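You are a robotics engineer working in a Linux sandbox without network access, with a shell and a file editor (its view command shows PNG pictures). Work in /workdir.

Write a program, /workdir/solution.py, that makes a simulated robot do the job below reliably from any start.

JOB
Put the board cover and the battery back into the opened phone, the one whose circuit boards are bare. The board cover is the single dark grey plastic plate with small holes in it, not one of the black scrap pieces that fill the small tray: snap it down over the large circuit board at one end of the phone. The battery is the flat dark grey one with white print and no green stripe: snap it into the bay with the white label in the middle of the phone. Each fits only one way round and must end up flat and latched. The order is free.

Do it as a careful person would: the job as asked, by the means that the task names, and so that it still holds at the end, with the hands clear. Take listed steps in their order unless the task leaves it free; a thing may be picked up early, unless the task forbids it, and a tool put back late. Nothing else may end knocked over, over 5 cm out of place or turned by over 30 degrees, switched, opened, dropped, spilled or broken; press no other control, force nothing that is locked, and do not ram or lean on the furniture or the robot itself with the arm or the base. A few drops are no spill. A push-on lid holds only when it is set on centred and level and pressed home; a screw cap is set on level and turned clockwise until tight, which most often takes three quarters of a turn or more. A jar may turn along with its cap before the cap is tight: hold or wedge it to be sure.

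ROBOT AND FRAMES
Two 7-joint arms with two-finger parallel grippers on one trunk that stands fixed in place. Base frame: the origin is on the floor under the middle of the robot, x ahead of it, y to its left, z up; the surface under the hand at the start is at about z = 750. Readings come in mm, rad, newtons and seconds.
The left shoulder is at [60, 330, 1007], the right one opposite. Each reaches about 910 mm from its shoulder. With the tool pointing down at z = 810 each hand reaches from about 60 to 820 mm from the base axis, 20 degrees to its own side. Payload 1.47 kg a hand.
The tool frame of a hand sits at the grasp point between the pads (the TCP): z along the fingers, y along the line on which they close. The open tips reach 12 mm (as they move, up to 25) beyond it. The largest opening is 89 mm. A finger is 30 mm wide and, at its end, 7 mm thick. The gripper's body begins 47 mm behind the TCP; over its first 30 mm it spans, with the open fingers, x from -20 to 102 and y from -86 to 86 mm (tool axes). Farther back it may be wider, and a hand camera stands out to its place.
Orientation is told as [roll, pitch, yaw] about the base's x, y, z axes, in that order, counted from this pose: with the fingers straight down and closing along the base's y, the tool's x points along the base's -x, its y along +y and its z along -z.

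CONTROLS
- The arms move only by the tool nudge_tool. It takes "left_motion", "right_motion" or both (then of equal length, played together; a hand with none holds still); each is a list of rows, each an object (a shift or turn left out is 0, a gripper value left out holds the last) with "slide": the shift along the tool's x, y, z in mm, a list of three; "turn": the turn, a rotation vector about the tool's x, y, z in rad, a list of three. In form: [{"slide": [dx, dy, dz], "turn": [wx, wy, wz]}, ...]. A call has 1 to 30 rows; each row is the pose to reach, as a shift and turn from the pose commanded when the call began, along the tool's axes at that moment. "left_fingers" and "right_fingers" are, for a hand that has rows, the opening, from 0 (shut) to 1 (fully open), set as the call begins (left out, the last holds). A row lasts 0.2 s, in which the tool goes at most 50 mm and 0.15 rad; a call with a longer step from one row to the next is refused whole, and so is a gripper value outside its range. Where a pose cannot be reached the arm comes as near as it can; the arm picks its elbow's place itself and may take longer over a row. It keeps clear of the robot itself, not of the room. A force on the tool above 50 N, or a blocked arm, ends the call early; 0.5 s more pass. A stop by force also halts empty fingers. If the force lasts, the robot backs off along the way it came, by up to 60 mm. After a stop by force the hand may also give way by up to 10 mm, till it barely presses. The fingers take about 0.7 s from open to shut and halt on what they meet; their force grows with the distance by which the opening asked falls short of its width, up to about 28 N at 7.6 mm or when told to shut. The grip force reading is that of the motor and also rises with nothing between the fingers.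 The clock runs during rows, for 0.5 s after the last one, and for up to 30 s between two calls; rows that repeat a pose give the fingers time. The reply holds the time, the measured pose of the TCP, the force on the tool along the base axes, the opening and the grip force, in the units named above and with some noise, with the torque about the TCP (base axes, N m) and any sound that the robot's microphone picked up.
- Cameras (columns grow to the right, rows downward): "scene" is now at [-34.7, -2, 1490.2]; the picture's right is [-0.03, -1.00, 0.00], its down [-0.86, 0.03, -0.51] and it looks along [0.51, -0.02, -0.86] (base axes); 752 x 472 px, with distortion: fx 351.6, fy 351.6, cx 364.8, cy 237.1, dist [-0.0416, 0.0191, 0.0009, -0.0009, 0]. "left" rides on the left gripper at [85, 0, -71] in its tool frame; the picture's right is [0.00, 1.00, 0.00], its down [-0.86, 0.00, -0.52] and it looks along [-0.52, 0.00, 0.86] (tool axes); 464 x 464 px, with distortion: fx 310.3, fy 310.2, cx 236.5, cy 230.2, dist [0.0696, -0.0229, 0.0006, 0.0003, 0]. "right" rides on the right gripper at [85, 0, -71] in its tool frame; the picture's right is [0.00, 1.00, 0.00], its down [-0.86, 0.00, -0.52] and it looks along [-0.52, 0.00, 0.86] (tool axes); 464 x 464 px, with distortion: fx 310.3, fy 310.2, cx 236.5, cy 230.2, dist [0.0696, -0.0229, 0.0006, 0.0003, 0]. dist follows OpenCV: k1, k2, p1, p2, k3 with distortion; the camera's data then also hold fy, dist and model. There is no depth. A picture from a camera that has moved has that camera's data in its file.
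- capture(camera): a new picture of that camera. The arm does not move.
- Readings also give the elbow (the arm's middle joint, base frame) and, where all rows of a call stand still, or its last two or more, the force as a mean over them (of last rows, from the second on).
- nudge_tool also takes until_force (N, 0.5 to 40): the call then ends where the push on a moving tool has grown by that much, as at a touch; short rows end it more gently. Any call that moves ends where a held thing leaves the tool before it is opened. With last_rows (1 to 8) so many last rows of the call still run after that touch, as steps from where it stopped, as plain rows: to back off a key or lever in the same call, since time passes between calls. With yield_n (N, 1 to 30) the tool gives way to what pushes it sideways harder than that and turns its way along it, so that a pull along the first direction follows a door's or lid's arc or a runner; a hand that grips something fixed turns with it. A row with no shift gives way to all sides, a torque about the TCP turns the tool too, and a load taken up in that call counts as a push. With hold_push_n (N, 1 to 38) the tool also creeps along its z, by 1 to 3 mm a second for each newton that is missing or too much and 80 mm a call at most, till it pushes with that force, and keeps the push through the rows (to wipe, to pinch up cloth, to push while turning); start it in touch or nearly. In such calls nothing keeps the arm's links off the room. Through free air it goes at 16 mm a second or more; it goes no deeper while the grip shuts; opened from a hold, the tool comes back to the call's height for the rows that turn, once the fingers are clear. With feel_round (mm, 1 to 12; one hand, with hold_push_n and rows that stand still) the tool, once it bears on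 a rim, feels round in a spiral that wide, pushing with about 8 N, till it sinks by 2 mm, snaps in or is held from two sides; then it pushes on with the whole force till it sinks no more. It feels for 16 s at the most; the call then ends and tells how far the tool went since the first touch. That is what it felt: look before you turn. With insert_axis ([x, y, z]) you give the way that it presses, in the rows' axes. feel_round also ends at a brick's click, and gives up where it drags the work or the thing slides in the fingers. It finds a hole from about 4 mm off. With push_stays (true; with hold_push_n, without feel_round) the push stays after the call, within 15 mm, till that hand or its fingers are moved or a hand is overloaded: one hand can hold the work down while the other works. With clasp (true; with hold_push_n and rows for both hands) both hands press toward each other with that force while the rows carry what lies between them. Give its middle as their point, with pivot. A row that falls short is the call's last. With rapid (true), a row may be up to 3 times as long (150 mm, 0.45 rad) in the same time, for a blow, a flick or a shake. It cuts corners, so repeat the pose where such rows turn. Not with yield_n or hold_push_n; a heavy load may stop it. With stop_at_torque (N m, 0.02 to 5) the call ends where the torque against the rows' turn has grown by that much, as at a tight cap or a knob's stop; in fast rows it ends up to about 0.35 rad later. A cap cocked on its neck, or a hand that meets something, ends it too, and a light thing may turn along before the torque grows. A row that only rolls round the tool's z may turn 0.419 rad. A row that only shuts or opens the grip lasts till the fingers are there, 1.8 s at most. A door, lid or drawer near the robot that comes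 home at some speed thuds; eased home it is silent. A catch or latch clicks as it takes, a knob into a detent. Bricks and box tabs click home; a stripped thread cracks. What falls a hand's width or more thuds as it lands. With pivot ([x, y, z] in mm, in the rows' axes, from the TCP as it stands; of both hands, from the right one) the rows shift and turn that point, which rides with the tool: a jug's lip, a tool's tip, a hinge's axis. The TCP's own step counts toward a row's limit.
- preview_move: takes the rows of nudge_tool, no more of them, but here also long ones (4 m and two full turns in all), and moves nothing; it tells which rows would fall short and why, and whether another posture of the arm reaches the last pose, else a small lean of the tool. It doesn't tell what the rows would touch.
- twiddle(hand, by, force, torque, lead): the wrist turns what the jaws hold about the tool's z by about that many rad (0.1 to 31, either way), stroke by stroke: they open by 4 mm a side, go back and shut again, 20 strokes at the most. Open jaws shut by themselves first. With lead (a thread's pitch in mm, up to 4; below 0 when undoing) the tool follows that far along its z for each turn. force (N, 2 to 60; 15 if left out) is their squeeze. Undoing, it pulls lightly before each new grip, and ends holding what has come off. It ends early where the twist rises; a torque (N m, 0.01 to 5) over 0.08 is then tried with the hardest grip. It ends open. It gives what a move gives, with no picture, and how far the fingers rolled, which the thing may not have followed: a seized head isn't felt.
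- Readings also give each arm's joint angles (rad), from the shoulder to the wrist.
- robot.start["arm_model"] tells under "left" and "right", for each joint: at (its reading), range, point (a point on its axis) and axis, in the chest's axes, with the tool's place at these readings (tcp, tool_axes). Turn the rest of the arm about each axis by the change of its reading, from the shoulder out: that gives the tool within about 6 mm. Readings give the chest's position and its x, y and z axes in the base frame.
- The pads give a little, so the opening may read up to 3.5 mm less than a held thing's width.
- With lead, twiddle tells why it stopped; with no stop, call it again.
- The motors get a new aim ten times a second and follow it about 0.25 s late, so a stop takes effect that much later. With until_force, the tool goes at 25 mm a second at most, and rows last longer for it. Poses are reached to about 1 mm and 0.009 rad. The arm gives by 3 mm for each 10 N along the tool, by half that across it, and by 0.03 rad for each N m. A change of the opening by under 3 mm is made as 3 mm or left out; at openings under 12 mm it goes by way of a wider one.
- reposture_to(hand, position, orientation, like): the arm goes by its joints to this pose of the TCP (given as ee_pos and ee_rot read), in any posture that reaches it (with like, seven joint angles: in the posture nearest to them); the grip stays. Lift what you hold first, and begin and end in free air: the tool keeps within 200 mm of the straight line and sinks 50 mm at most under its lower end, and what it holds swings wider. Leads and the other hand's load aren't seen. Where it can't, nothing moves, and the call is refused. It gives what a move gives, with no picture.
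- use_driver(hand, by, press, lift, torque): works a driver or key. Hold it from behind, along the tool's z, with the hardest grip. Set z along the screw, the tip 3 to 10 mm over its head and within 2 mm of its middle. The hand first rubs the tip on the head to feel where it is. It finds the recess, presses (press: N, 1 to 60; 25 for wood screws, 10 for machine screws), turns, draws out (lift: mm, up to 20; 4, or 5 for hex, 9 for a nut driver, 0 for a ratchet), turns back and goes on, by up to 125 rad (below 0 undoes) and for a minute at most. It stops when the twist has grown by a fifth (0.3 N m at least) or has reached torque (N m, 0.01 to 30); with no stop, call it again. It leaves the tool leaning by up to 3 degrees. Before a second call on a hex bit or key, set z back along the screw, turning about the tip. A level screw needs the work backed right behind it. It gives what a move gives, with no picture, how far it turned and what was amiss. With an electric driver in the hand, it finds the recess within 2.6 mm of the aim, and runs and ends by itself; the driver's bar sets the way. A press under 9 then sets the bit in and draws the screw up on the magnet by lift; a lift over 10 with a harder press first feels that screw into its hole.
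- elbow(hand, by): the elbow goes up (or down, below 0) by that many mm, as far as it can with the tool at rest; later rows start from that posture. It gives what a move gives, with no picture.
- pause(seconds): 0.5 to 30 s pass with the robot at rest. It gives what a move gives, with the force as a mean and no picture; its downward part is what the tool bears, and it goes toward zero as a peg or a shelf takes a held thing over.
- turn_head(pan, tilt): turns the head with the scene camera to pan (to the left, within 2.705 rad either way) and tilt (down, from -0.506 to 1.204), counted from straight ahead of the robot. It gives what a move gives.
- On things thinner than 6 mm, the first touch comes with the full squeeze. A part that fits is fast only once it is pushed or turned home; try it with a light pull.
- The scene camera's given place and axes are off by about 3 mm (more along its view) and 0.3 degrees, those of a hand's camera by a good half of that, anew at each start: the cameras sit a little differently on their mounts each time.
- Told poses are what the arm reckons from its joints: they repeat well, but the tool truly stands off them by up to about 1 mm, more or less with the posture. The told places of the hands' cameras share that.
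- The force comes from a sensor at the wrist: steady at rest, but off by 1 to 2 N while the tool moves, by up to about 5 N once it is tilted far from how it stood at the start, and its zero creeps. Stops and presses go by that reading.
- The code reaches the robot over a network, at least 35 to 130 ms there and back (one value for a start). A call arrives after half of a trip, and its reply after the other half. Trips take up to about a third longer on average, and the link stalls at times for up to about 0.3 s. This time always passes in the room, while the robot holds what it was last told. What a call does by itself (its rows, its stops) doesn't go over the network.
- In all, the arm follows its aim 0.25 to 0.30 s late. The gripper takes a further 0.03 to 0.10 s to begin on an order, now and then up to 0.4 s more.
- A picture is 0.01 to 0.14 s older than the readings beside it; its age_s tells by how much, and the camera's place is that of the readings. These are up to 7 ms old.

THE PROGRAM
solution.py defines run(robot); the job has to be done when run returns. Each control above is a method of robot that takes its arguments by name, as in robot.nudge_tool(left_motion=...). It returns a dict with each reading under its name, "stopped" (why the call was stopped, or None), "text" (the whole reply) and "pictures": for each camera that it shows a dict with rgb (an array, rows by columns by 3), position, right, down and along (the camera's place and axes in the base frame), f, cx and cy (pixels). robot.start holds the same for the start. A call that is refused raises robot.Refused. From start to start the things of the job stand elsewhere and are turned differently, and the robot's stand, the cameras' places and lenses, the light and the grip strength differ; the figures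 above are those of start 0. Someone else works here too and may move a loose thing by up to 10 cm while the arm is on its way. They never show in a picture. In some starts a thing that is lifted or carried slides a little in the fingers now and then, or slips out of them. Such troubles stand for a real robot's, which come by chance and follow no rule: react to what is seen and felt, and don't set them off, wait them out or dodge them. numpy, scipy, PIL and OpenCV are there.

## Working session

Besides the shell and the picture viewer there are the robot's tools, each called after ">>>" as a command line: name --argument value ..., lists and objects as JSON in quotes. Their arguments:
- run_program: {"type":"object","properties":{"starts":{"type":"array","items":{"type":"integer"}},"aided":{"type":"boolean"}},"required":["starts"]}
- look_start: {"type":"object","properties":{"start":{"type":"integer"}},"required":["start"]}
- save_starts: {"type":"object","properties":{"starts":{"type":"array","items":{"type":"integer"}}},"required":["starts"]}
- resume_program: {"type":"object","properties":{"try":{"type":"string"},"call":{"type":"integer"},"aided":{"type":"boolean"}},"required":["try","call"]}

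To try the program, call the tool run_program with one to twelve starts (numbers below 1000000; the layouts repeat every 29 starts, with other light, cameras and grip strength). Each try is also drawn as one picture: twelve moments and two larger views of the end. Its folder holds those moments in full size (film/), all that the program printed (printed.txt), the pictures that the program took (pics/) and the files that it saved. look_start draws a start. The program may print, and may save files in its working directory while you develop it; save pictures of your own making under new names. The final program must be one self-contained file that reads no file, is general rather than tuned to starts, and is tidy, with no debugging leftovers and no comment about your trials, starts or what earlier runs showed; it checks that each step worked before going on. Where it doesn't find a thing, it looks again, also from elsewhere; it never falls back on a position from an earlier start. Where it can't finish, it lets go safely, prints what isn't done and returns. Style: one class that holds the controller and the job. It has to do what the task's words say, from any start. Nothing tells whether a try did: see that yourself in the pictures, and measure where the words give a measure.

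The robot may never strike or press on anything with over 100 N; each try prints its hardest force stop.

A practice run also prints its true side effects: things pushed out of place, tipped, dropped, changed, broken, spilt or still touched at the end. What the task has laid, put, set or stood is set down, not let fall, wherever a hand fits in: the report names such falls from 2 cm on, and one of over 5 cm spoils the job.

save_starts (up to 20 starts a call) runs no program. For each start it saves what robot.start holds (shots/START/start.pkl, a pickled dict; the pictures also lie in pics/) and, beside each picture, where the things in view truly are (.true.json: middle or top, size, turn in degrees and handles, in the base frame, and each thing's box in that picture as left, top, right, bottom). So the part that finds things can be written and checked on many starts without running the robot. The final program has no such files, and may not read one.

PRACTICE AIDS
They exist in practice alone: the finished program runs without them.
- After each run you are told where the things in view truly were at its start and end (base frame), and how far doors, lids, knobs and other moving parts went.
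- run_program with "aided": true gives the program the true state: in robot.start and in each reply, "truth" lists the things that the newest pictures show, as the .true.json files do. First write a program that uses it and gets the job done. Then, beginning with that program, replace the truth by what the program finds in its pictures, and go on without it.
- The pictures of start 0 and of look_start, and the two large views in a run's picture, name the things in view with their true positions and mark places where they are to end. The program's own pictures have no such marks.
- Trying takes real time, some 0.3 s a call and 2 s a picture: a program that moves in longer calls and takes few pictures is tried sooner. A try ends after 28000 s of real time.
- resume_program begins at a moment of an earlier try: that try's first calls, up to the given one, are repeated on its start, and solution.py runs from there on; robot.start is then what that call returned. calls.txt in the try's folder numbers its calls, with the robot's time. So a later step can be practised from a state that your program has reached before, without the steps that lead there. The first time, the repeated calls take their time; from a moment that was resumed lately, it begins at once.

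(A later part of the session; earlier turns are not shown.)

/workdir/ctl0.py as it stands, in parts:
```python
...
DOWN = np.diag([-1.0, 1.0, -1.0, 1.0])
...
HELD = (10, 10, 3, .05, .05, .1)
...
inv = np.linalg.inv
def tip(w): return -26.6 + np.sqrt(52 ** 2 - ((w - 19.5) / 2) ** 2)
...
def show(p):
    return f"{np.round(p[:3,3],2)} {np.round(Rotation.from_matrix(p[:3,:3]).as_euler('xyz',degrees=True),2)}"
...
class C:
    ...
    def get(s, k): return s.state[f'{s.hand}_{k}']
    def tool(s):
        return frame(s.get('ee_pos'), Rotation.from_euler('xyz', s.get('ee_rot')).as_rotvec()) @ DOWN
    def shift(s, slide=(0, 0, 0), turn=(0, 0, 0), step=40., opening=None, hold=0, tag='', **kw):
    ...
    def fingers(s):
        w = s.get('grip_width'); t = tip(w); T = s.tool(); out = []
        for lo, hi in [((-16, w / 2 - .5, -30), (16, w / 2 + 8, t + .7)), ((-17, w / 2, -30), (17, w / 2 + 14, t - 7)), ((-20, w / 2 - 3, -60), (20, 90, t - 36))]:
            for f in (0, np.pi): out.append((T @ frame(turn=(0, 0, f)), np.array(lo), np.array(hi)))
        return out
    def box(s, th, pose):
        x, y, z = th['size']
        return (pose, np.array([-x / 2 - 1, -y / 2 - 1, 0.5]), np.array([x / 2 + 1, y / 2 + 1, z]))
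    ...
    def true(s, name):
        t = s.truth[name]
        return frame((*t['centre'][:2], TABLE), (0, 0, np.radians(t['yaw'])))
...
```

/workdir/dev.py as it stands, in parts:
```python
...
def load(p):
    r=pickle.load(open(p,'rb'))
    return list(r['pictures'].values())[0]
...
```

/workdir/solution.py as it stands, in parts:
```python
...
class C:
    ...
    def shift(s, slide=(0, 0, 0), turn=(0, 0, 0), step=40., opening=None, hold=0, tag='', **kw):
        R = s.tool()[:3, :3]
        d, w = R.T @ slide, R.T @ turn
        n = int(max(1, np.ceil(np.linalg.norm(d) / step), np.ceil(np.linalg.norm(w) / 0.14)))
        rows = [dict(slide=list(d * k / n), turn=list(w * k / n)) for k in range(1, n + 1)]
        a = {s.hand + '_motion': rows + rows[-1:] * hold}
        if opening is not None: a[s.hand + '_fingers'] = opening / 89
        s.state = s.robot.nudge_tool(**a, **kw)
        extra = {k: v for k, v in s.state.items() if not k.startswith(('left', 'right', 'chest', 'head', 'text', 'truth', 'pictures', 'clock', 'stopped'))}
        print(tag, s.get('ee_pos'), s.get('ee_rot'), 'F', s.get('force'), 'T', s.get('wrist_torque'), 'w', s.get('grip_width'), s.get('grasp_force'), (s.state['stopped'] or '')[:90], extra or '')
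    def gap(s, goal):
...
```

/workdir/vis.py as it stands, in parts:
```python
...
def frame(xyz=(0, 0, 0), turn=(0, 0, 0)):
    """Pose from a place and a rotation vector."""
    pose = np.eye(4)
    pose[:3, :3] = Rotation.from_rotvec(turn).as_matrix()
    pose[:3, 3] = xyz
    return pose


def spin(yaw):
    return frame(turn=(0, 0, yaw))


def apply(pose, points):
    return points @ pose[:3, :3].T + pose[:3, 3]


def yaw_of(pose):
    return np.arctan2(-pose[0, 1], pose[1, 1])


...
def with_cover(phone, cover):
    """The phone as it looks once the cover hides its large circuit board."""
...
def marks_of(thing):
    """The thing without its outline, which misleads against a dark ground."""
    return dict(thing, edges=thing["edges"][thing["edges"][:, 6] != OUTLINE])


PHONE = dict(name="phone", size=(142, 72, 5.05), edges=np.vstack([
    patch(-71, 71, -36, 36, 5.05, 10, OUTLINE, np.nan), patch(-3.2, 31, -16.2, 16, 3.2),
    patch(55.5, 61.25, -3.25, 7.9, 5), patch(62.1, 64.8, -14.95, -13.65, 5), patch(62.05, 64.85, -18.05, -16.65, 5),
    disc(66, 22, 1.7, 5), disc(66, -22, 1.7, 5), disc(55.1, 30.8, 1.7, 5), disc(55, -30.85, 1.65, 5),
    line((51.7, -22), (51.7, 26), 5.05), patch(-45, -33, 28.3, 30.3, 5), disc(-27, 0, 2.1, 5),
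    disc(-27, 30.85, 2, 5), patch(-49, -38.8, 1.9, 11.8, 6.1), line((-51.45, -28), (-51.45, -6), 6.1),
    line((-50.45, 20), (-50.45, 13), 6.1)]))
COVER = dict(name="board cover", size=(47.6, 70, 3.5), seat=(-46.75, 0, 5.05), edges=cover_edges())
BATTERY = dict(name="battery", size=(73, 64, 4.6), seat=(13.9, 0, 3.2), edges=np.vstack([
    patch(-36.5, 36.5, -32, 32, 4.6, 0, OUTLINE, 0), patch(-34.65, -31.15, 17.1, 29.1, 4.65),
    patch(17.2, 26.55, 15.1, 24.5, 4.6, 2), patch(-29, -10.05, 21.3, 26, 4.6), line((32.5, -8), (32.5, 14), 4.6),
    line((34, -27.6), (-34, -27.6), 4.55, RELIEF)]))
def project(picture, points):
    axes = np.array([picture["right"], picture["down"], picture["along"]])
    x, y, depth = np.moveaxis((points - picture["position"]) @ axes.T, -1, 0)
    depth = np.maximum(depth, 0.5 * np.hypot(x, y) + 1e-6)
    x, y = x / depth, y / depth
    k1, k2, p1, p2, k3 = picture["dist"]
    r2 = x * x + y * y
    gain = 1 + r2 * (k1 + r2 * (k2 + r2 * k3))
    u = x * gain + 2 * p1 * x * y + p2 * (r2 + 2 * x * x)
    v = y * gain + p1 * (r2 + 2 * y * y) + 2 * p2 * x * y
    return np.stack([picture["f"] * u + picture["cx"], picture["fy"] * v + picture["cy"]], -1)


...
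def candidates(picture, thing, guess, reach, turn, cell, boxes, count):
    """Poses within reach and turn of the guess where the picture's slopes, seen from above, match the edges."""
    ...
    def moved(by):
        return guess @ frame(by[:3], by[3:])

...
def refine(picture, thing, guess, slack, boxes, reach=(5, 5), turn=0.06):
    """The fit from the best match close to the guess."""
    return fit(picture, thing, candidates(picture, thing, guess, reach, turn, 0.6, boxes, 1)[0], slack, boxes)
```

```bash
cd /workdir && grep -v '^M' runs/013_start0/printed.txt | cut -c1-62 | head -48
```

```text
settle [591.2, 94.5, 782.5] [0.005, 0.003, -1.11] F [0.0, 0.1,
settle [591.3, 96.9, 782.1] [0.005, 0.003, -1.108] F [-0.2, 0.
touch [591.6, 97.1, 776.9] [0.005, 0.005, -1.108] F [-0.1, 0.1
press [592.0, 96.9, 776.9] [0.005, 0.006, -1.11] F [0.1, 0.1, 
 [591.3, 97.2, 782.9] [0.005, 0.004, -1.108] F [-0.4, 0.2, -0.
settle [591.5, 95.0, 782.9] [0.005, 0.005, -1.11] F [-0.3, 0.1
touch [591.8, 95.5, 776.4] [0.005, 0.004, -1.11] F [-0.1, 0.3,
press [591.4, 95.6, 776.4] [0.005, 0.003, -1.108] F [0.5, 0.4,
 [591.3, 95.3, 781.0] [0.005, 0.005, -1.108] F [-0.1, 0.0, -0.
settle [591.1, 96.7, 782.7] [0.005, 0.005, -1.108] F [-0.2, 0.
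touch [591.5, 96.1, 776.2] [0.005, 0.003, -1.108] F [-0.3, 0.3
press [592.3, 96.2, 776.4] [0.005, 0.003, -1.11] F [-0.3, 0.3,
 [591.2, 96.6, 781.0] [0.005, 0.005, -1.108] F [-0.3, 0.0, -0.
settle [590.2, 96.6, 782.8] [0.005, 0.005, -1.119] F [-0.5, 0.
settle [590.3, 96.6, 782.5] [0.005, 0.006, -1.108] F [-0.2, 0.
settle [590.3, 96.6, 783.3] [0.005, 0.005, -1.118] F [-0.5, 0.
touch [590.0, 96.3, 776.6] [0.005, 0.005, -1.118] F [-0.1, -0.
press [590.4, 96.3, 776.8] [0.003, 0.007, -1.117] F [-0.8, 0.1
 [590.3, 96.7, 782.6] [0.005, 0.005, -1.117] F [0.0, 0.3, -0.9
settle [589.4, 95.5, 782.5] [0.005, 0.005, -1.101] F [-0.2, 0.
touch [589.1, 95.4, 776.4] [0.005, 0.005, -1.1] F [0.0, 0.1, 0
press [590.4, 95.1, 776.3] [0.005, 0.004, -1.101] F [0.0, 0.4,
 [588.9, 95.0, 781.6] [0.005, 0.005, -1.099] F [0.0, 0.0, -0.8
settle [589.2, 95.3, 782.8] [0.005, 0.005, -1.099] F [-0.1, 0.
touch [589.3, 95.4, 776.3] [0.005, 0.003, -1.099] F [0.1, 0.5,
press [590.4, 95.2, 776.4] [0.005, 0.003, -1.101] F [-0.2, 0.4
 [588.9, 95.2, 781.2] [0.005, 0.005, -1.1] F [0.0, 0.1, -0.5] 
settle [591.2, 96.0, 783.2] [0.005, 0.005, -1.1] F [-0.1, 0.1,
settle [591.3, 97.0, 783.1] [0.005, 0.005, -1.1] F [-0.2, 0.3,
touch [591.8, 97.9, 777.0] [0.005, 0.005, -1.1] F [-0.2, 0.0, 
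press [592.1, 97.7, 777.0] [0.005, 0.005, -1.101] F [-0.3, 0.2
 [591.8, 97.7, 782.6] [0.005, 0.005, -1.1] F [-0.2, 0.1, -0.7]
settle [589.6, 96.9, 782.6] [0.005, 0.005, -1.1] F [-0.1, 0.0,
touch [589.6, 96.0, 776.5] [0.005, 0.005, -1.1] F [-0.2, 0.3, 
press [590.2, 96.3, 776.3] [0.007, 0.0, -1.099] F [0.1, 0.5, 1
 [589.4, 96.3, 781.8] [0.007, 0.002, -1.099] F [-0.1, 0.4, -0.
settle [590.7, 97.6, 782.7] [0.007, 0.0, -1.099] F [-0.2, 0.0,
touch [590.2, 97.2, 776.7] [0.007, 0.002, -1.099] F [-0.2, 0.0
press [590.7, 97.3, 776.3] [0.005, 0.0, -1.1] F [0.0, 0.1, 0.6
 [590.5, 97.2, 782.4] [0.007, 0.0, -1.099] F [-0.3, 0.2, -0.6]
```

```bash
cd /workdir && tail -3 runs/013_start0/calls.txt; cat > /tmp/body.py <<'EOF'
PC=with_cover(PHONE,COVER)
def measure(c,phone,tag='',lying=False):
    pic=c.robot.capture(camera=c.hand)['pictures'][c.hand]
    a=refine(pic,marks_of(BATTERY),phone@frame((13.4,0,4)) if lying else c.tool()@c.held,HELD,c.fingers(),(5,2),.03)
    b=refine(pic,PC,phone,(30,30,.2,.002,.002,.3),c.fingers()+[c.box(BATTERY,a['pose'])])
    c.held=inv(c.tool())@a['pose']
    print('M',tag,'rel',show(inv(b['pose'])@a['pose']),'phone',show(b['pose'])[:24],round(a['marks'],2),round(b['marks'],2),'F',c.get('force'),c.state.get('heard',''))
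    return frame((*b['pose'][:2,3],753.7),(0,0,yaw_of(b['pose'])))
def run(robot):
    c=C(robot,'left'); c.truth={t['name']:t for t in robot.start['truth']}
    c.state=robot.pause(seconds=0.5)
    phone=c.true('opened phone'); phone[2,3]=753.7
    c.held=DOWN@frame((0.14,-0.84,-18.2),(0,0,np.pi))
    phone=measure(c,phone,'in')
    for f in (12,16,20):
        c.shift((0,0,-14),step=1,until_force=f,tag=f'press {f}')
        phone=measure(c,phone,f'{f} N')
    c.shift(opening=72,hold=3,tag='open')
    c.shift((0,0,15))
    phone=measure(c,phone,'free',True)
    c.shift(opening=0,hold=6,tag='shut')
    print('tip',tip(0))
    for f in (2.5,8,12,16,20,25,30):
        c.shift((0,0,-20),step=1,until_force=f,tag=f'tips {f}')
    c.shift((0,0,15))
    c.shift(opening=80,hold=3,tag='open')
    phone=measure(c,phone,'end',True)
    c.shift((0,0,15))
    phone=measure(c,phone,'end',True)
EOF
(cat vis.py; echo "TABLE=750"; cat ctl0.py /tmp/body.py) > solution.py
```

```text
115 131.4 s nudge_tool
116 131.5 s capture
117 132.7 s nudge_tool
```

>>> resume_program --try "013_start0" --call 116 --aided true

```text
start 0: the program ran to its end; ended at 171 s after 24 calls; force stops 0; side effects: none; picture: runs/014_start0/film.png
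truly, at the start (base frame, mm): opened phone middle [595.0, 83.0, 753.0], turned 116.0 degrees; old phone battery middle [490.0, -100.0, 753.0], turned 90.0 degrees; black board cover middle [490.0, 100.0, 752.0], turned 90.0 degrees; metal spudger middle [631.0, -180.0, 754.0], turned -158.0 degrees; blue double brush middle [638.0, -153.0, 759.0], turned -63.0 degrees; curved tweezers middle [621.0, -230.0, 758.0], turned 138.0 degrees; curved tweezers leg middle [630.0, -229.0, 756.0], turned to -0.0 degrees (shut 0.0, open 6.0); speaker module middle [750.0, 330.0, 752.0], turned -90.0 degrees; precision screwdriver middle [694.0, -93.0, 757.0], turned -144.0 degrees; charger switch middle [625.0, -399.0, 770.0], slid to 0.0 (shut 0.0, open 14.0); white back cover middle [718.0, 96.0, 754.0], turned 136.0 degrees; flat wooden brush middle [761.0, -166.0, 754.0], turned -7.0 degrees; bottle cap middle [839.0, -75.0, 901.0], turned -90.0 degrees; black desk bin middle [783.0, 502.0, 810.0], turned -90.0 degrees; screwdriver swivel middle [750.0, -52.0, 758.0], turned to 0.0 degrees (shut 0.0, open 360.0)
truly, at the end (base frame, mm): opened phone middle [604.0, 85.0, 753.0], turned 114.0 degrees; old phone battery middle [598.0, 98.0, 756.0], turned 114.0 degrees; black board cover middle [623.0, 43.0, 757.0], turned 114.0 degrees; phone power key middle [651.0, 71.0, 754.0], slid to -0.0 (shut 0.0, open 1.0); long volume key middle [657.0, 57.0, 754.0], slid to -0.0 (shut 0.0, open 1.0); white back cover middle [718.0, 96.0, 754.0], turned 136.0 degrees; precision screwdriver middle [694.0, -93.0, 757.0], turned -144.0 degrees; screwdriver swivel middle [750.0, -52.0, 758.0], turned to 0.0 degrees (shut 0.0, open 360.0); blue wiping cloth middle [826.0, 34.0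, 770.0], its own corners [[803.0, 100.0, 751.0], [766.0, 3.0, 751.0], [855.0, -33.0, 782.0], [889.0, 63.0, 782.0]], 94% lying open; black plastic pin middle [783.0, -75.0, 751.0], turned -4.0 degrees; blue double brush middle [638.0, -153.0, 759.0], turned -63.0 degrees; metal spudger middle [631.0, -180.0, 754.0], turned -158.0 degrees; alcohol bottle middle [839.0, -75.0, 850.0], turned -90.0 degrees; scrap board cover middle [885.0, 15.0, 762.0], turned 16.0 degrees; scrap speaker frame middle [887.0, 18.0, 766.0], turned -76.0 degrees; big yellow screwdriver middle [820.0, -147.0, 758.0], turned -6.0 degrees
truly, parts that move: curved tweezers leg turns from 0 (shut) to 6 (open) degrees: -0 at the start, -0 to -0 on the way, -0 at the end; charger switch slides from 0 (shut) to 14 (open) mm: 0 at the start, 0 to 0 on the way, 0 at the end; screwdriver swivel turns from 0 (shut) to 360 (open) degrees: 0 at the start, 0 to 0 on the way, 0 at the end; long volume key slides from 0 (shut) to 1 (open) mm: -0 at the start, -0 to -0 on the way, -0 at the end; phone power key slides from 0 (shut) to 1 (open) mm: -0 at the start, -0 to -0 on the way, -0 at the end
 by as much as was asked; the  
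M 20 N rel [13.39  0.41  4.32] [ 0.04 -0.07  0.08] phone [597.13  85.46 753.76] [ 0.99 0.77 F [0.4, 0.8, 2.3] 
open [590.5, 97.5, 775.4] [0.007, -0.004, -1.099] F [-0.2, 0.5, 0.0] T [-0.08, -0.03, 0.0] w 71.6 0.0  
 [589.5, 97.5, 790.0] [0.007, -0.004, -1.099] F [0.1, 0.2, 0.0] T [-0.03, 0.01, -0.01] w 71.6 0.0  
M free rel [13.32  0.31  4.37] [0.24 0.05 0.04] phone [597.24  85.32 753.74] [ 0.99 0.77 F [0.1, 0.2, 0.0] 
shut [589.8, 97.6, 790.2] [0.007, -0.004, -1.099] F [0.0, 0.2, 0.0] T [-0.04, -0.01, 0.0] w 0.0 22.6  
tip 24.477759347880557
tips 2.5 [590.5, 97.8, 784.4] [0.007, -0.004, -1.099] F [-0.2, 0.5, 0.4] T [-0.05, -0.03, 0.0] w 0.0 22.5 stopped in row 8 (left hand): the force on the tool changed by as much as was asked; the c 
tips 8 [591.1, 97.8, 784.3] [0.005, -0.004, -1.099] F [-0.2, 0.2, 1.1] T [-0.03, -0.03, 0.0] w 0.0 22.2 stopped in row 7 (left hand): the force on the tool changed by as much as was asked; the c 
tips 12 [590.5, 97.7, 783.1] [0.007, -0.004, -1.099] F [0.1, 0.7, 2.2] T [-0.02, -0.04, 0.0] w 0.0 22.9 stopped in row 8 (left hand): the force on the tool changed by as much as was asked; the c {'heard': 'snap'}
tips 16 [590.4, 97.6, 783.1] [0.007, -0.004, -1.099] F [0.1, 0.5, 0.5] T [-0.05, -0.01, 0.0] w 0.0 22.3 stopped in row 7 (left hand): the force on the tool changed by as much as was asked; the c 
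tips 20 [591.3, 97.8, 783.0] [0.007, -0.004, -1.099] F [0.5, 0.4, 1.2] T [-0.03, 0.02, 0.0] w 0.0 22.9 stopped in row 9 (left hand): the force on the tool changed by as much as was asked; the c 
tips 25 [593.3, 96.9, 783.2] [0.01, -0.007, -1.098] F [-0.9, 0.4, 6.0] T [0.08, -0.02, 0.0] w 0.0 22.5 stopped in row 16 (left hand): the force on the tool changed by as much as was asked; the  
tips 30 [596.5, 97.0, 783.1] [0.017, -0.007, -1.098] F [0.1, 0.1, 2.7] T [0.0, -0.01, -0.01] w 0.0 23.2 stopped in row 13 (left hand): the force on the tool changed by as much as was asked; the  
 [597.0, 96.7, 797.7] [0.017, -0.009, -1.098] F [-0.1, 0.2, 0.0] T [-0.03, -0.02, -0.01] w 0.0 23.1  
open [597.3, 96.9, 797.7] [0.019, -0.009, -1.098] F [-0.3, 0.3, 0.0] T [-0.05, -0.04, -0.01] w 80.0 0.0  
M end rel [15.5   2.4   3.75] [-0.72 -0.24  5.42] phone [602.83  84.28 753.86] [ 0.38 0.79 F [-0.3, 0.3, 0.0] 
 [597.3, 96.7, 812.9] [0.018, -0.009, -1.098] F [-0.2, 0.3, 0.1] T [-0.06, -0.03, 0.0] w 80.0 0.0  
M end rel [13.59 -0.05  3.14] [ 0.26 -0.14  0.23] phone [602.71  84.47 753.89] [ 0.99 0.75 F [-0.2, 0.3, 0.1]
```

```bash
cd /workdir && sed 's/stopped in row \([0-9]*\) .left hand.: the force on the tool changed by as much as was asked; the c*/stop\1/' runs/014_start0/printed.txt | cut -c1-160
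```

```text
M in rel [13.54  0.05  4.53] [-0.26 -0.13  0.59] phone [596.21  84.46 753.76] [ 0.99 0.7 F [0.2, 0.0, 0.3] 
press 12 [591.8, 97.4, 776.4] [0.007, 0.0, -1.1] F [0.2, 0.6, 1.4] T [-0.09, -0.02, 0.0] w 63.5 27.9 stop11 
M 12 N rel [13.66  0.26  4.39] [-0.18 -0.18  0.2 ] phone [597.47  84.64 753.53] [ 0.99 0.7 F [0.2, 0.6, 1.4] 
press 16 [591.3, 97.0, 776.4] [0.005, -0.005, -1.1] F [0.7, 0.5, 0.9] T [-0.05, 0.0, 0.0] w 63.5 28.1 stop12 
M 16 N rel [13.56  0.41  4.36] [-0.09  0.01  0.03] phone [597.22  84.5  753.74] [ 0.99 0.71 F [0.7, 0.5, 0.9] 
press 20 [591.3, 97.7, 776.4] [0.007, -0.004, -1.099] F [0.4, 0.8, 2.3] T [-0.04, 0.06, -0.01] w 63.5 27.7 stop14 
M 20 N rel [13.39  0.41  4.32] [ 0.04 -0.07  0.08] phone [597.13  85.46 753.76] [ 0.99 0.77 F [0.4, 0.8, 2.3] 
open [590.5, 97.5, 775.4] [0.007, -0.004, -1.099] F [-0.2, 0.5, 0.0] T [-0.08, -0.03, 0.0] w 71.6 0.0  
 [589.5, 97.5, 790.0] [0.007, -0.004, -1.099] F [0.1, 0.2, 0.0] T [-0.03, 0.01, -0.01] w 71.6 0.0  
M free rel [13.32  0.31  4.37] [0.24 0.05 0.04] phone [597.24  85.32 753.74] [ 0.99 0.77 F [0.1, 0.2, 0.0] 
shut [589.8, 97.6, 790.2] [0.007, -0.004, -1.099] F [0.0, 0.2, 0.0] T [-0.04, -0.01, 0.0] w 0.0 22.6  
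tip 24.477759347880557
tips 2.5 [590.5, 97.8, 784.4] [0.007, -0.004, -1.099] F [-0.2, 0.5, 0.4] T [-0.05, -0.03, 0.0] w 0.0 22.5 stop8 
tips 8 [591.1, 97.8, 784.3] [0.005, -0.004, -1.099] F [-0.2, 0.2, 1.1] T [-0.03, -0.03, 0.0] w 0.0 22.2 stop7 
tips 12 [590.5, 97.7, 783.1] [0.007, -0.004, -1.099] F [0.1, 0.7, 2.2] T [-0.02, -0.04, 0.0] w 0.0 22.9 stop8 {'heard': 'snap'}
tips 16 [590.4, 97.6, 783.1] [0.007, -0.004, -1.099] F [0.1, 0.5, 0.5] T [-0.05, -0.01, 0.0] w 0.0 22.3 stop7 
tips 20 [591.3, 97.8, 783.0] [0.007, -0.004, -1.099] F [0.5, 0.4, 1.2] T [-0.03, 0.02, 0.0] w 0.0 22.9 stop9 
tips 25 [593.3, 96.9, 783.2] [0.01, -0.007, -1.098] F [-0.9, 0.4, 6.0] T [0.08, -0.02, 0.0] w 0.0 22.5 stop16 
tips 30 [596.5, 97.0, 783.1] [0.017, -0.007, -1.098] F [0.1, 0.1, 2.7] T [0.0, -0.01, -0.01] w 0.0 23.2 stop13 
 [597.0, 96.7, 797.7] [0.017, -0.009, -1.098] F [-0.1, 0.2, 0.0] T [-0.03, -0.02, -0.01] w 0.0 23.1  
open [597.3, 96.9, 797.7] [0.019, -0.009, -1.098] F [-0.3, 0.3, 0.0] T [-0.05, -0.04, -0.01] w 80.0 0.0  
M end rel [15.5   2.4   3.75] [-0.72 -0.24  5.42] phone [602.83  84.28 753.86] [ 0.38 0.79 F [-0.3, 0.3, 0.0] 
 [597.3, 96.7, 812.9] [0.018, -0.009, -1.098] F [-0.2, 0.3, 0.1] T [-0.06, -0.03, 0.0] w 80.0 0.0  
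M end rel [13.59 -0.05  3.14] [ 0.26 -0.14  0.23] phone [602.71  84.47 753.89] [ 0.99 0.75 F [-0.2, 0.3, 0.1] 
```

```bash
cd /workdir && cat > /tmp/t.py <<'EOF'
import json,pickle,glob
exec(open('vis.py').read())
def sd_phone(P,ph):
    q=abs(apply(inv(ph),P)[:,:2])-[61,26]
    return norm(np.maximum(q,0),axis=1)+np.minimum(q.max(1),0)-10
for s in range(29):
    T={}
    for f in glob.glob(f'shots/{s}/pics/*.true.json'):
        for t in json.load(open(f))['things']: T.setdefault(t['name'],t)
    def pose(n): t=T[n]; return frame((*t['centre'][:2],750),(0,0,np.radians(t['yaw'])))
    try: ph=pose('opened phone')
    except KeyError: print(s,'no phone'); continue
    out=[]
    for n,size in(('black board cover',(47.6,70)),('old phone battery',(73,64))):
        if n not in T: out.append('--'); continue
        for ax in (0,1):
            best=99
            for gap in np.arange(0,20,.5):
                P=np.array([(a*(size[ax]/2+gap),b,0) for a in(-1,1) for b in np.linspace(-15,15,7)])
                if ax: P=P[:,[1,0,2]]
                if sd_phone(apply(pose(n),P),ph).min()<0: best=gap;break
            out.append(best)
    print(s,T['opened phone']['centre'][:2],T['opened phone']['yaw'],T.get('black board cover',{}).get('centre'),T.get('black board cover',{}).get('yaw'),'room cover x,y / battery x,y',*out)
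st=pickle.load(open('shots/0/start.pkl','rb'))
m=st['arm_model']
for h in('left','right'):
    print(h,{k:(v if k!='joints' else None) for k,v in m[h].items()} if isinstance(m[h],dict) else type(m[h]))
    for j in m[h]['joints']: print(j)
print([k for k in st])
EOF
python < /tmp/t.py
```

```text
0 [595.0, 83.0] 116.0 [490.0, 100.0, 752.0] 90.0 room cover x,y / battery x,y 99 14.5 99 99
1 [670.0, -10.0] -78.0 [540.0, 50.0, 752.0] 90.0 room cover x,y / battery x,y 99 99 99 99
2 [625.0, 9.0] -86.0 [540.0, 100.0, 752.0] 90.0 room cover x,y / battery x,y 99 99 99 99
3 [651.0, 53.0] 94.0 [540.0, 100.0, 752.0] 90.0 room cover x,y / battery x,y 99 99 99 99
4 [507.0, -65.0] -177.0 [490.0, 50.0, 752.0] 90.0 room cover x,y / battery x,y 99 99 11.0 99
5 [664.0, 36.0] 90.0 [540.0, 100.0, 752.0] 90.0 room cover x,y / battery x,y 99 99 99 99
6 [656.0, 54.0] 0.0 [590.0, 150.0, 752.0] 90.0 room cover x,y / battery x,y 99 99 99 99
7 [568.0, 115.0] -92.0 [490.0, 150.0, 752.0] 90.0 room cover x,y / battery x,y 99 8.0 99 99
8 [659.0, 33.0] 177.0 [590.0, 100.0, 752.0] 90.0 room cover x,y / battery x,y 4.5 99 99 99
9 [602.0, 55.0] 1.0 [490.0, 150.0, 752.0] 90.0 room cover x,y / battery x,y 99 99 99 99
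10 [589.0, -6.0] 172.0 [540.0, 100.0, 752.0] 90.0 room cover x,y / battery x,y 99 99 99 99
11 [562.0, 65.0] -14.0 [490.0, 150.0, 752.0] 90.0 room cover x,y / battery x,y 12.5 99 99 99
12 [662.0, -8.0] -133.0 [540.0, 50.0, 752.0] 90.0 room cover x,y / battery x,y 99 99 99 99
13 [656.0, 44.0] 140.0 [540.0, 100.0, 752.0] 90.0 room cover x,y / battery x,y 99 99 99 99
14 [662.0, 14.0] 12.0 [540.0, 100.0, 752.0] 90.0 room cover x,y / battery x,y 99 99 99 99
15 [654.0, 41.0] 10.0 [540.0, 100.0, 752.0] 90.0 room cover x,y / battery x,y 99 99 99 99
16 [609.0, -17.0] 160.0 [490.0, 50.0, 752.0] 90.0 room cover x,y / battery x,y 99 99 99 99
17 [631.0, -35.0] 90.0 [540.0, 50.0, 752.0] 90.0 room cover x,y / battery x,y 99 99 99 99
18 [618.0, 128.0] -92.0 None None room cover x,y / battery x,y -- 99 99
19 [659.0, -15.0] 31.0 [540.0, 50.0, 752.0] 90.0 room cover x,y / battery x,y 99 99 99 99
20 [531.0, -42.0] 29.0 [490.0, 50.0, 752.0] 90.0 room cover x,y / battery x,y 99 99 9.5 99
21 [587.0, 12.0] -169.0 [540.0, 100.0, 752.0] 90.0 room cover x,y / battery x,y 99 99 99 99
22 [557.0, 13.0] -171.0 [540.0, 100.0, 752.0] 90.0 room cover x,y / battery x,y 99 99 99 99
23 [591.0, -38.0] 7.0 [490.0, 50.0, 752.0] 90.0 room cover x,y / battery x,y 99 99 99 99
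24 [606.0, 82.0] -180.0 [490.0, 150.0, 752.0] 90.0 room cover x,y / battery x,y 99 99 99 99
25 [534.0, -14.0] 3.0 [490.0, 100.0, 752.0] 90.0 room cover x,y / battery x,y 99 99 10.5 99
26 [643.0, 20.0] -11.0 [540.0, 100.0, 752.0] 90.0 room cover x,y / battery x,y 99 99 99 99
27 [596.0, 42.0] -94.0 [490.0, 100.0, 752.0] 90.0 room cover x,y / battery x,y 99 99 99 99
28 [618.0, -17.0] 91.0 [540.0, 50.0, 752.0] 90.0 room cover x,y / battery x,y 99 6.0 99 99
left {'at': [1.31563, -0.45501, -1.02451, 2.08811, -0.39776, 1.32034, -2.69933], 'range': [[-3.05433, 3.05433], [-2.02458, 2.05949], [-3.05433, 3.05433], [-0.05236, 3.15905], [-3.05433, 3.05433], [-1.65806, 3.10669], [-3.05433, 3.05433]], 'point': [[60.0, 330.0, 0.0], [60.0, 330.0, 0.0], [27.5, 454.6, 263.2], [77.1, 442.2, 275.2], [405.8, 319.6, 260.3], [405.8, 319.6, 260.3], [474.7, 286.9, 163.4]], 'axis': [[0.0, 0.0, -1.0], [0.9676, 0.2524, 0.0], [0.1109, -0.4253, -0.8982], [0.309, 0.8738, -0.3755], [-0.8758, 0.4154, 0.2457], [0.4285, 0.9035, -0.0001], [-0.002, 0.0011, 1.0]], 'slides': [False, False, False, False, False, False, False], 'tcp': [475.0, 286.7, 13.6], 'tool_axes': [[-1.0, 0.0005, -0.002], [0.0005, 1.0, -0.0011], [0.002, -0.0011, -1.0]]}Traceback (most recent call last):
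  File "<stdin>", line 28, in <module>
KeyError: 'joints'
```

```bash
cd /workdir && cat > job.py <<'EOF'


TABLE = 750.0
WORK_AREA = frame((590, 0, TABLE)), (190, 280)          # middle and half sides of the area that is searched
DOWN = np.diag([-1.0, 1.0, -1.0, 1.0])                  # the tool's axes with the fingers straight down
AIM_STEP = np.array([1.03] * 3 + [0.0087] * 3)          # the arm's aim changes in such steps
OPEN, PLAY = 89.0, 5.0                                  # widest opening; gap between an open finger and a part
LOOK, CARRY, HOVER = 65.0, 18.0, 11.0                   # over the table: the empty tool; a held part's foot
LATCH = 1.4                                             # a part that is not yet latched rests this much higher
FLAT = (5, 5, 0.5, 0.004, 0.004, 0.1)                   # slack of a fit, along and about x, y and z
LOOSE = (5, 5, 3, 0.05, 0.05, 0.1)


def tip_depth(opening):
    """How far the fingertips reach beyond the TCP."""
    return np.sqrt(52 ** 2 - ((opening - 19.5) / 2) ** 2) - 26.6


def level(pose, z=None):
    """The pose without its tilt, at height z if given."""
    return frame((*pose[:2, 3], pose[2, 3] if z is None else z), (0, 0, yaw_of(pose)))


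def tilt_of(pose):
    return np.arccos(min(abs(pose[2, 2]), 1.0))


def box_of(thing, pose):
    x, y, z = thing["size"]
    return pose, np.array([-x / 2 - 1.5, -y / 2 - 1.5, 0.3]), np.array([x / 2 + 1.5, y / 2 + 1.5, z])


def score(found):
    return found["marks"] + found["outline"]


def width_of(part, grip):
    """A grip is the hand's heading against the part's, in quarter turns."""
    return part["size"][1 - grip % 2]


class PhoneRepair:
    """Works with one hand at a time. A step that fails raises RuntimeError, and the job looks and starts anew."""

    def __init__(self, robot):
        self.robot, self.state, self.hand = robot, robot.start, "left"
        self.camera_error = {}      # by hand: how much too high its camera sees things
        self.phone = PHONE
        self.places = {}            # by name: where each thing was seen last
        self.free_places = []       # where things lay at first, so that a part can be put aside there
        self.part = self.held = self.width = None       # what is in the hand, its pose there and its width
        self.snapped = False

    # Moving

    def reading(self, name, hand=None):
        return self.state[f"{hand or self.hand}_{name}"]

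    def tool(self, hand=None):
        turn = Rotation.from_euler("xyz", self.reading("ee_rot", hand)).as_rotvec()
        return frame(self.reading("ee_pos", hand), turn) @ DOWN

    def shift(self, slide=(0, 0, 0), turn=(0, 0, 0), opening=None, wait=1, until_force=None):
        """Moves the hand along the base axes; tells whether it met the force that it was to feel for."""
        stride, twist = (1, 0.02) if until_force else (20, 0.1) if self.part else (40, 0.14)
        count = int(np.ceil(max(norm(slide) / stride, norm(turn) / twist, 1)))
        for steps in np.array_split(np.arange(count), np.ceil(count / 24)):
            back = self.tool()[:3, :3].T / count
            rows = [dict(slide=list(back @ slide * k), turn=list(back @ turn * k)) for k in range(1, len(steps) + 1)]
            order = {f"{self.hand}_motion": rows + rows[-1:] * wait}
            if opening is not None:
                order[f"{self.hand}_fingers"] = opening / OPEN
            if until_force:
                order["until_force"] = until_force
            self.state = self.robot.nudge_tool(**order)
            stopped = self.state["stopped"] or ""
            self.snapped |= "snap" in str(self.state.get("heard"))
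            if self.part and ("left the tool" in stopped or self.reading("grip_width") < self.width - 6):
                name, self.places[self.part["name"]], self.part = self.part["name"], self.tool() @ self.held, None
                raise RuntimeError(f"the {name} slipped out of the fingers")
            if stopped and not until_force:
                raise RuntimeError(stopped)
            if stopped:
                return True
        return False

    def gap(self, goal):
        tool = self.tool()
        return np.r_[goal[:3, 3] - tool[:3, 3], Rotation.from_matrix(goal[:3, :3] @ tool[:3, :3].T).as_rotvec()]

    def settle(self, goal):
        """Brings the tool as near to a pose close by as the steps of its aim allow."""
        for _ in range(4):
            steps = np.round(self.gap(goal) / AIM_STEP * np.where(abs(self.gap(goal)) < AIM_STEP, 0.8, 1))
            if not steps.any():
                break
            self.shift(*np.split(steps * AIM_STEP, 2))
        if (abs(self.gap(goal)) > 2.5 * AIM_STEP).any():
            raise RuntimeError("the hand fell short of its pose")

    def turns_to(self, goals, hand):
        """The turns, each the short or the long way round, by which a hand reaches the goals; None if it cannot."""
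        tool, rows = self.tool(hand), []
        place, turned, turns = tool[:3, 3], 0.0, []
        for goal in goals:
            short = (yaw_of(goal) - yaw_of(tool) - turned + np.pi) % (2 * np.pi) - np.pi
            for turn in (short, short - np.copysign(2 * np.pi, short)):
                leg = [dict(slide=list(tool[:3, :3].T @ (place + (goal[:3, 3] - place) * k - tool[:3, 3])),
                            turn=[0, 0, -(turned + turn * k)]) for k in (1 / 3, 2 / 3, 1)]
                if max(abs(turn), abs(turned + turn)) < 6.2 and "every row is in reach" in self.robot.preview_move(
                        **{f"{hand}_motion": rows + leg})["text"]:
                    break
            else:
                return None
            rows, place, turned, turns = rows + leg, goal[:3, 3], turned + turn, turns + [turn]
        return turns

    def travel(self, goal, opening=None):
        """Rises first if the goal is higher, then goes straight there with the fingers down."""
        if goal[2, 3] > self.tool()[2, 3] + 3:
            self.shift((0, 0, min(goal[2, 3] - self.tool()[2, 3], 100)))
        if tilt_of(self.tool()) > 0.02:
            self.shift(turn=self.gap(level(self.tool()) @ DOWN)[3:])
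        turns = self.turns_to([goal], self.hand)
        if turns is None:
            raise RuntimeError(f"the {self.hand} hand cannot reach {np.round(goal[:3, 3])}")
        self.shift(goal[:3, 3] - self.tool()[:3, 3], (0, 0, turns[0]), opening, wait=2)

    def rise(self):
        self.shift((0, 0, max(TABLE + LOOK - self.tool()[2, 3], 0)))

    def park(self):
        """Takes the hand up and out to its own side."""
        self.rise()
        side = 1 if self.hand == "left" else -1
        self.travel(frame((350, 400 * side, TABLE + 250), (0, 0, 0.3 * side)) @ DOWN, OPEN)

    def use(self, hand):
        if hand != self.hand:
            self.park()
            self.hand = hand

    def hands_for(self, pose):
        """Both hands; the one at work comes first unless the place is far over on the other side."""
        other = "right" if self.hand == "left" else "left"
        across = pose[1, 3] * (1 if other == "left" else -1)
        return (other, self.hand) if across > 120 else (self.hand, other)

    # Looking

    def picture(self, camera=None):
        camera = camera or self.hand
        picture = dict(self.robot.capture(camera=camera)["pictures"][camera])
        picture["position"] = np.array(picture["position"]) - [0, 0, self.camera_error.get(camera, 0.0)]
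        return picture

    def occluders(self, thing):
        """Boxes round what may hide a thing: the fingers, the gripper and the other things."""
        half, tips = self.reading("grip_width") / 2, tip_depth(self.reading("grip_width"))
        shapes = [((-16, half - 0.5, -30), (16, half + 8, tips + 0.7)), ((-17, half, -30), (17, half + 14, tips - 7)),
                  ((-20, half - 3, -60), (20, 90, tips - 36))]
        boxes = [(self.tool() @ spin(side), np.array(low), np.array(high)) for low, high in shapes for side in (0, np.pi)]
        return boxes + [box_of(other, self.places[other["name"]]) for other in (PHONE, COVER, BATTERY)
                        if other["name"] != thing["name"] and other["name"] in self.places]

    def spot(self, picture, thing, middle, reach, slack):
        """Fits of the thing to the likeliest places round the middle, the best first."""
        boxes = self.occluders(thing)
        fits = [refine(picture, thing, guess, slack, boxes)
                for guess in candidates(picture, thing, middle, reach, np.pi, 2.0, boxes, 3)]
        return sorted(fits, key=score, reverse=True)

    def look_at(self, pose):
        """A picture from close above a place, by whichever hand gets there."""
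        self.rise()
        for hand in self.hands_for(pose):
            for yaw in (yaw_of(self.tool(hand)), 0.3 if hand == "left" else -0.3):
                goal = frame((*pose[:2, 3], TABLE + LOOK), (0, 0, yaw)) @ DOWN
                if self.turns_to([goal], hand):
                    self.use(hand)
                    self.travel(goal, OPEN)
                    return self.picture()
        return None

    def confirm(self, thing, guess):
        """Looks closely round the guess and notes where the thing is, if it is there."""
        picture = self.look_at(guess)
        if picture is None:
            return False
        is_phone, known = thing is self.phone, self.hand in self.camera_error
        for height in (0,) if is_phone else (0, 5):
            slack = LOOSE if height or not known else FLAT
            found = self.spot(picture, thing, level(guess, TABLE + height), (70, 70), slack)[0]
            if is_genuine(thing, found):
                if not known and not height:
                    self.camera_error[self.hand] = found["pose"][2, 3] - TABLE
                self.places[thing["name"]] = found["pose"] if height else level(found["pose"], TABLE)
                return True
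        return False

    def overviews(self):
        """Pictures of the work area from one place after another."""
        for x, y, hand in ((520, 0, "left"), (None, None, "left"), (480, 150, "left"), (480, -150, "right"), (620, 50, "left")):
            if x is None:
                self.park()
                self.state = self.robot.turn_head(pan=0.0, tilt=0.9)
                yield self.picture("scene")
            else:
                self.use(hand)
                self.travel(frame((x, y, TABLE + 270)) @ DOWN, OPEN)
                yield self.picture()

    def find(self, thing):
        """Looks where the thing was last, and then over the whole work area."""
        guess = self.places.pop(thing["name"], None)
        if guess is not None and self.confirm(thing, guess):
            return
        for picture in self.overviews():
            fits = self.spot(picture, thing, *WORK_AREA, LOOSE)
            if any(self.confirm(thing, found["pose"]) for found in fits[:2] if score(found) > 0.8):
                return
        raise RuntimeError(f"the {thing['name']} is nowhere to be seen")

    def offset_of(self, part):
        """The part's pose, counted from its seat."""
        return inv(self.places["phone"] @ frame(part["seat"])) @ self.places[part["name"]]

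    def sight(self, part, guess):
        """Finds the part near the guess and the phone under it in one picture; tells which of them are there."""
        picture = self.picture()
        self.places[part["name"]] = guess
        found = refine(picture, marks_of(part), guess, LOOSE, self.occluders(part), (8, 8))
        part_seen = found["marks"] > 0.6
        if part_seen:
            self.places[part["name"]] = found["pose"]
        found = refine(picture, self.phone, self.places["phone"], FLAT, self.occluders(PHONE))
        if not is_genuine(self.phone, found):
            found = self.spot(picture, self.phone, level(self.places["phone"], TABLE), (120, 120), FLAT)[0]
        if is_genuine(self.phone, found):
            self.places["phone"] = found["pose"]
        return part_seen, is_genuine(self.phone, found)

    # The job

    def room(self, part, grip):
        """How far the phone is from the open fingers of a grip."""
        side = width_of(part, grip) / 2 + PLAY
        tips = np.array([(x, sign * y, 0) for x in range(-15, 16, 5) for y in (side, side + 7) for sign in (1, -1)])
        tips = apply(inv(self.places["phone"]) @ self.places[part["name"]] @ spin(grip * np.pi / 2), tips)
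        return norm(np.maximum(abs(tips[:, :2]) - (61, 26), 0), axis=1).min() - 10

    def plan(self, part):
        """The hand and the grip to take the part with, and whether they can also set it in."""
        lying, seat = self.places[part["name"]], self.places["phone"] @ frame(part["seat"])
        raised = lying[2, 3] > TABLE + 2
        grips = sorted(range(4), key=lambda grip: (
            -min(self.room(part, grip), 5) * (not raised) // 2.5, grip not in part["grips"][:2],
            -np.cos(yaw_of(seat) + grip * np.pi / 2)))
        for margin in (12, 0):
            for grip in grips:
                hold = spin(grip * np.pi / 2) @ DOWN
                goals = [level(lying, TABLE + 22) @ hold]
                if grip in part["grips"]:
                    goals += [frame((margin * (k > 0), 0, 0)) @ level(seat, TABLE + 26) @ spin(k * margin / 100) @ hold
                              for k in (-1, 1)]
                for hand in self.hands_for(seat):
                    if self.turns_to(goals, hand):
                        return hand, grip
        raise RuntimeError(f"no hand reaches both the {part['name']} and its seat")

    def pick(self, part, grip):
        """Takes the part by its edges, with the fingertips as low as its foot allows."""
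        name, width = part["name"], width_of(part, grip)
        opening, hold = width + 2 * PLAY, spin(grip * np.pi / 2) @ DOWN
        raised = self.places[name][2, 3] > TABLE + 2

        def tips_at(height):
            return self.places[name] @ frame((0, 0, height + tip_depth(opening))) @ hold

        self.travel(level(self.places[name], TABLE + LOOK) @ hold, opening)
        self.settle(tips_at(13))
        found = refine(self.picture(), part, self.places[name], LOOSE if raised else FLAT, self.occluders(part))
        if not is_genuine(part, found):
            raise RuntimeError(f"the {name} is no longer under the hand")
        self.places[name] = found["pose"] if raised else level(found["pose"], TABLE)
        self.settle(tips_at(4))
        down = -self.places[name][:3, 2]
        touched = self.shift(down * 7, until_force=2.5)
        floor = self.gap(tips_at(0))[:3] @ down if touched else 0.0
        if floor > 2.5:
            raise RuntimeError(f"something lies under the fingers beside the {name}")
        floor = max(floor, 0.0) if raised else floor
        self.settle(tips_at(floor + part["tips"] + tip_depth(width) - tip_depth(opening)))
        self.snapped = False
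        self.shift(opening=0, wait=4)
        if abs(self.reading("grip_width") - width) > 2.5:
            self.shift(opening=opening, wait=3)
            raise RuntimeError(f"the fingers did not get hold of the {name}")
        self.part, self.width, self.held = part, width, inv(self.tool()) @ self.places[name]
        self.held[1, 3] = 0.0
        self.shift((0, 0, TABLE + CARRY - self.places[name][2, 3]))

    def tool_for(self, pose):
        """The level tool's pose that brings the held part to a pose."""
        return pose @ inv(DOWN @ level(DOWN @ self.held))

    def release(self):
        self.places[self.part["name"]], self.part = self.tool() @ self.held, None
        self.shift(opening=self.width + 2 * PLAY, wait=3)

    def set_down(self):
        self.shift((0, 0, TABLE - 6 - (self.tool() @ self.held)[2, 3]), until_force=3)
        self.release()

    def put_aside(self):
        """Lays the held part on the table, on the free place that is farthest from the other things."""
        others = [pose for name, pose in self.places.items() if name != self.part["name"]]
        place = max(self.free_places, key=lambda place: min(norm(place - pose[:2, 3]) for pose in others))
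        now = self.tool() @ self.held
        for yaw in (np.pi / 2, -np.pi / 2, yaw_of(now)):
            goal = self.tool_for(frame((*place, TABLE + CARRY), (0, 0, yaw)))
            if self.turns_to([goal], self.hand):
                self.travel(goal)
                break
        self.set_down()

    def line_up(self, part):
        """Brings the held part over its seat, correcting by eye for slips and for a phone that has moved."""
        height = CARRY
        for attempt in range(8):
            aim = level(self.places["phone"], TABLE) @ frame((part["seat"][0] + part["lead"], 0, height))
            if height == CARRY:
                self.travel(self.tool_for(aim))
            self.settle(self.tool_for(aim))
            part_seen, phone_seen = self.sight(part, self.tool() @ self.held)
            if not part_seen or tilt_of(self.places[part["name"]]) > 0.06:
                raise RuntimeError(f"the {part['name']} has shifted in the fingers")
            self.held = inv(self.tool()) @ self.places[part["name"]]
            if not phone_seen:
                raise RuntimeError("the phone is no longer under the hand")
            offset = self.offset_of(part)
            miss, askew = norm(offset[:2, 3] - (part["lead"], 0)), abs(yaw_of(offset))
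            if height == HOVER and miss < 0.6 + 0.1 * attempt and askew < 0.012:
                return
            height = HOVER if miss < 12 and askew < 0.2 else CARRY
        raise RuntimeError(f"the {part['name']} could not be lined up")

    def in_guide(self, part):
        """Whether the part lies square in its seat, latched or on its latches."""
        offset = self.offset_of(part)
        return norm(offset[:2, 3]) < 1.2 and abs(yaw_of(offset)) < 0.03 and offset[2, 3] < LATCH + 1

    def set_in(self, part):
        """Lowers the held part till it rests in its guide, and lets go."""
        for _ in range(3):
            self.line_up(part)
            self.shift((0, 0, part["seat"][2] - HOVER - 4), until_force=5)
            if all(self.sight(part, self.tool() @ self.held)) and self.in_guide(part):
                self.release()
                return
            self.shift((0, 0, CARRY - part["seat"][2] - LATCH))
        raise RuntimeError(f"the {part['name']} did not go into its guide")

    def inspect(self, part):
        """Whether the part is seen to lie in its guide."""
        self.shift((0, 0, TABLE + LOOK - 15 - self.tool()[2, 3]), opening=None if self.reading("grip_width") > 40 else OPEN, wait=4)
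        return all(self.sight(part, self.places[part["name"]])) and self.in_guide(part)

    def press(self, part, force):
        """Presses on the middle of the part with the shut fingertips."""
        top = self.places[part["name"]] @ frame((0, 0, part["size"][2] + tip_depth(0) + 4))
        self.shift(opening=0, wait=4)
        self.settle(frame(top[:3, 3], (0, 0, yaw_of(self.tool()))) @ DOWN)
        self.shift((0, 0, -10 - 0.4 * force), until_force=force)
        self.shift((0, 0, 12))

    def latch(self, part):
        """Presses harder each time until the part has snapped in and is seen to lie flat in its seat."""
        for force in (16, 22, 28):
            if not self.inspect(part):
                raise RuntimeError(f"the {part['name']} is not in its guide")
            if self.snapped and self.offset_of(part)[2, 3] < LATCH / 2:
                return
            self.press(part, force)
        if not (self.inspect(part) and (self.snapped or self.offset_of(part)[2, 3] < LATCH / 3)):
            raise RuntimeError(f"the {part['name']} does not latch")

    def install(self, part):
        """Tells whether the part is latched in the phone."""
        for _ in range(8):
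            try:
                if self.part:
                    self.put_aside()
                for thing in (self.phone, part):
                    first = thing["name"] not in self.places
                    self.find(thing)
                    if first:
                        self.free_places.append(self.places[thing["name"]][:2, 3])
                if not self.in_guide(part):
                    hand, grip = self.plan(part)
                    self.use(hand)
                    if hand not in self.camera_error:
                        self.find(self.phone)
                    self.pick(part, grip)
                    if grip not in part["grips"]:
                        continue
                    self.set_in(part)
                self.latch(part)
                return True
            except (RuntimeError, self.robot.Refused) as trouble:
                print(f"Setback: {trouble}")
        return False

    def run(self):
        self.hand = "right"
        self.use("left")
        for part in (COVER, BATTERY):
            if not self.install(part):
                print(f"Not done: the {part['name']} is not latched in the phone.")
                if self.part:
                    self.set_down()
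                continue
            print(f"The {part['name']} is latched in the phone.")
            if part is COVER:
                self.phone = with_cover(PHONE, COVER)
                del self.places[COVER["name"]]
        self.park()


def is_genuine(thing, found):
    return found["seen"] >= 40 and (found["marks"] > 0.62 or thing["name"] == COVER["name"] and found["outline"] > 0.85)


def run(robot):
    PhoneRepair(robot).run()
EOF
python - <<'EOF'
s=open('vis.py').read()
s=s.replace('seat=(-46.75, 0, 5.05), edges','seat=(-46.75, 0, 5.05), grips=(1, 3, 0, 2), tips=-0.4, lead=0.0,\n             edges')
s=s.replace('seat=(13.9, 0, 3.2), edges','seat=(13.5, 0, 3.2), grips=(0, 2), tips=1.0, lead=0.8, edges')
open('vis.py','w').write(s)
EOF
cat > log.py <<'EOF'


# ---- development logging ----
import time as _time
np.set_printoptions(suppress=True)
def _show(p):
    return f"{np.round(p[:3,3],2).tolist()} {np.round(Rotation.from_matrix(p[:3,:3]).as_euler('xyz',degrees=True),2).tolist()}"
_refine = refine
def refine(picture, thing, *a, **k):
    r = _refine(picture, thing, *a, **k)
    print(f"      fit {thing['name'][-7:]} {_show(r['pose'])} seen {r['seen']} o {r['outline']:.2f} m {r['marks']:.2f}")
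    return r
def _wrap(name, after=None):
    f = getattr(PhoneRepair, name)
    def g(self, *a, **k):
        if after is None:
            print(f"[{self.state['clock']:.0f}] {name}", *[x['name'] if isinstance(x, dict) and 'name' in x else x for x in a if isinstance(x, (dict, int, float, str)) and not (isinstance(x, dict) and 'rgb' in x)])
        r = f(self, *a, **k)
        if after: after(self, r, *a, **k)
        return r
    setattr(PhoneRepair, name, g)
for _n in ('find', 'confirm', 'pick', 'set_in', 'line_up', 'release', 'put_aside', 'latch', 'press', 'park', 'inspect'): _wrap(_n)
_wrap('shift', lambda s, r, *a, **k: print('    mv', s.hand[0], s.reading('ee_pos'), s.reading('ee_rot'), 'Fz', s.reading('force')[2], 'w', s.reading('grip_width'), (s.state['stopped'] or '')[:70] if not r else f"touch {k.get('until_force')}", s.state.get('heard') or ''))
_wrap('plan', lambda s, r, part: print('  plan', r, 'room', [round(s.room(part, g), 1) for g in (0, 1)], 'cam', s.camera_error))
_wrap('sight', lambda s, r, part, g: print('  sight', part['name'][-7:], [bool(x) for x in r], 'offset', _show(s.offset_of(part)), 'held', _show(DOWN @ inv(s.tool()) @ s.places[part['name']]) if s.part else ''))
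_wrap('picture', lambda s, r, *a: print('    picture', *a, np.round(r['position'], 1).tolist()))
EOF
cat > mk.sh <<'EOF'
#!/bin/sh
cd /workdir && cat vis.py job.py "$@" > solution.py && python -c "import solution"
EOF
chmod +x mk.sh && ./mk.sh log.py
```

```text
(no output)
```

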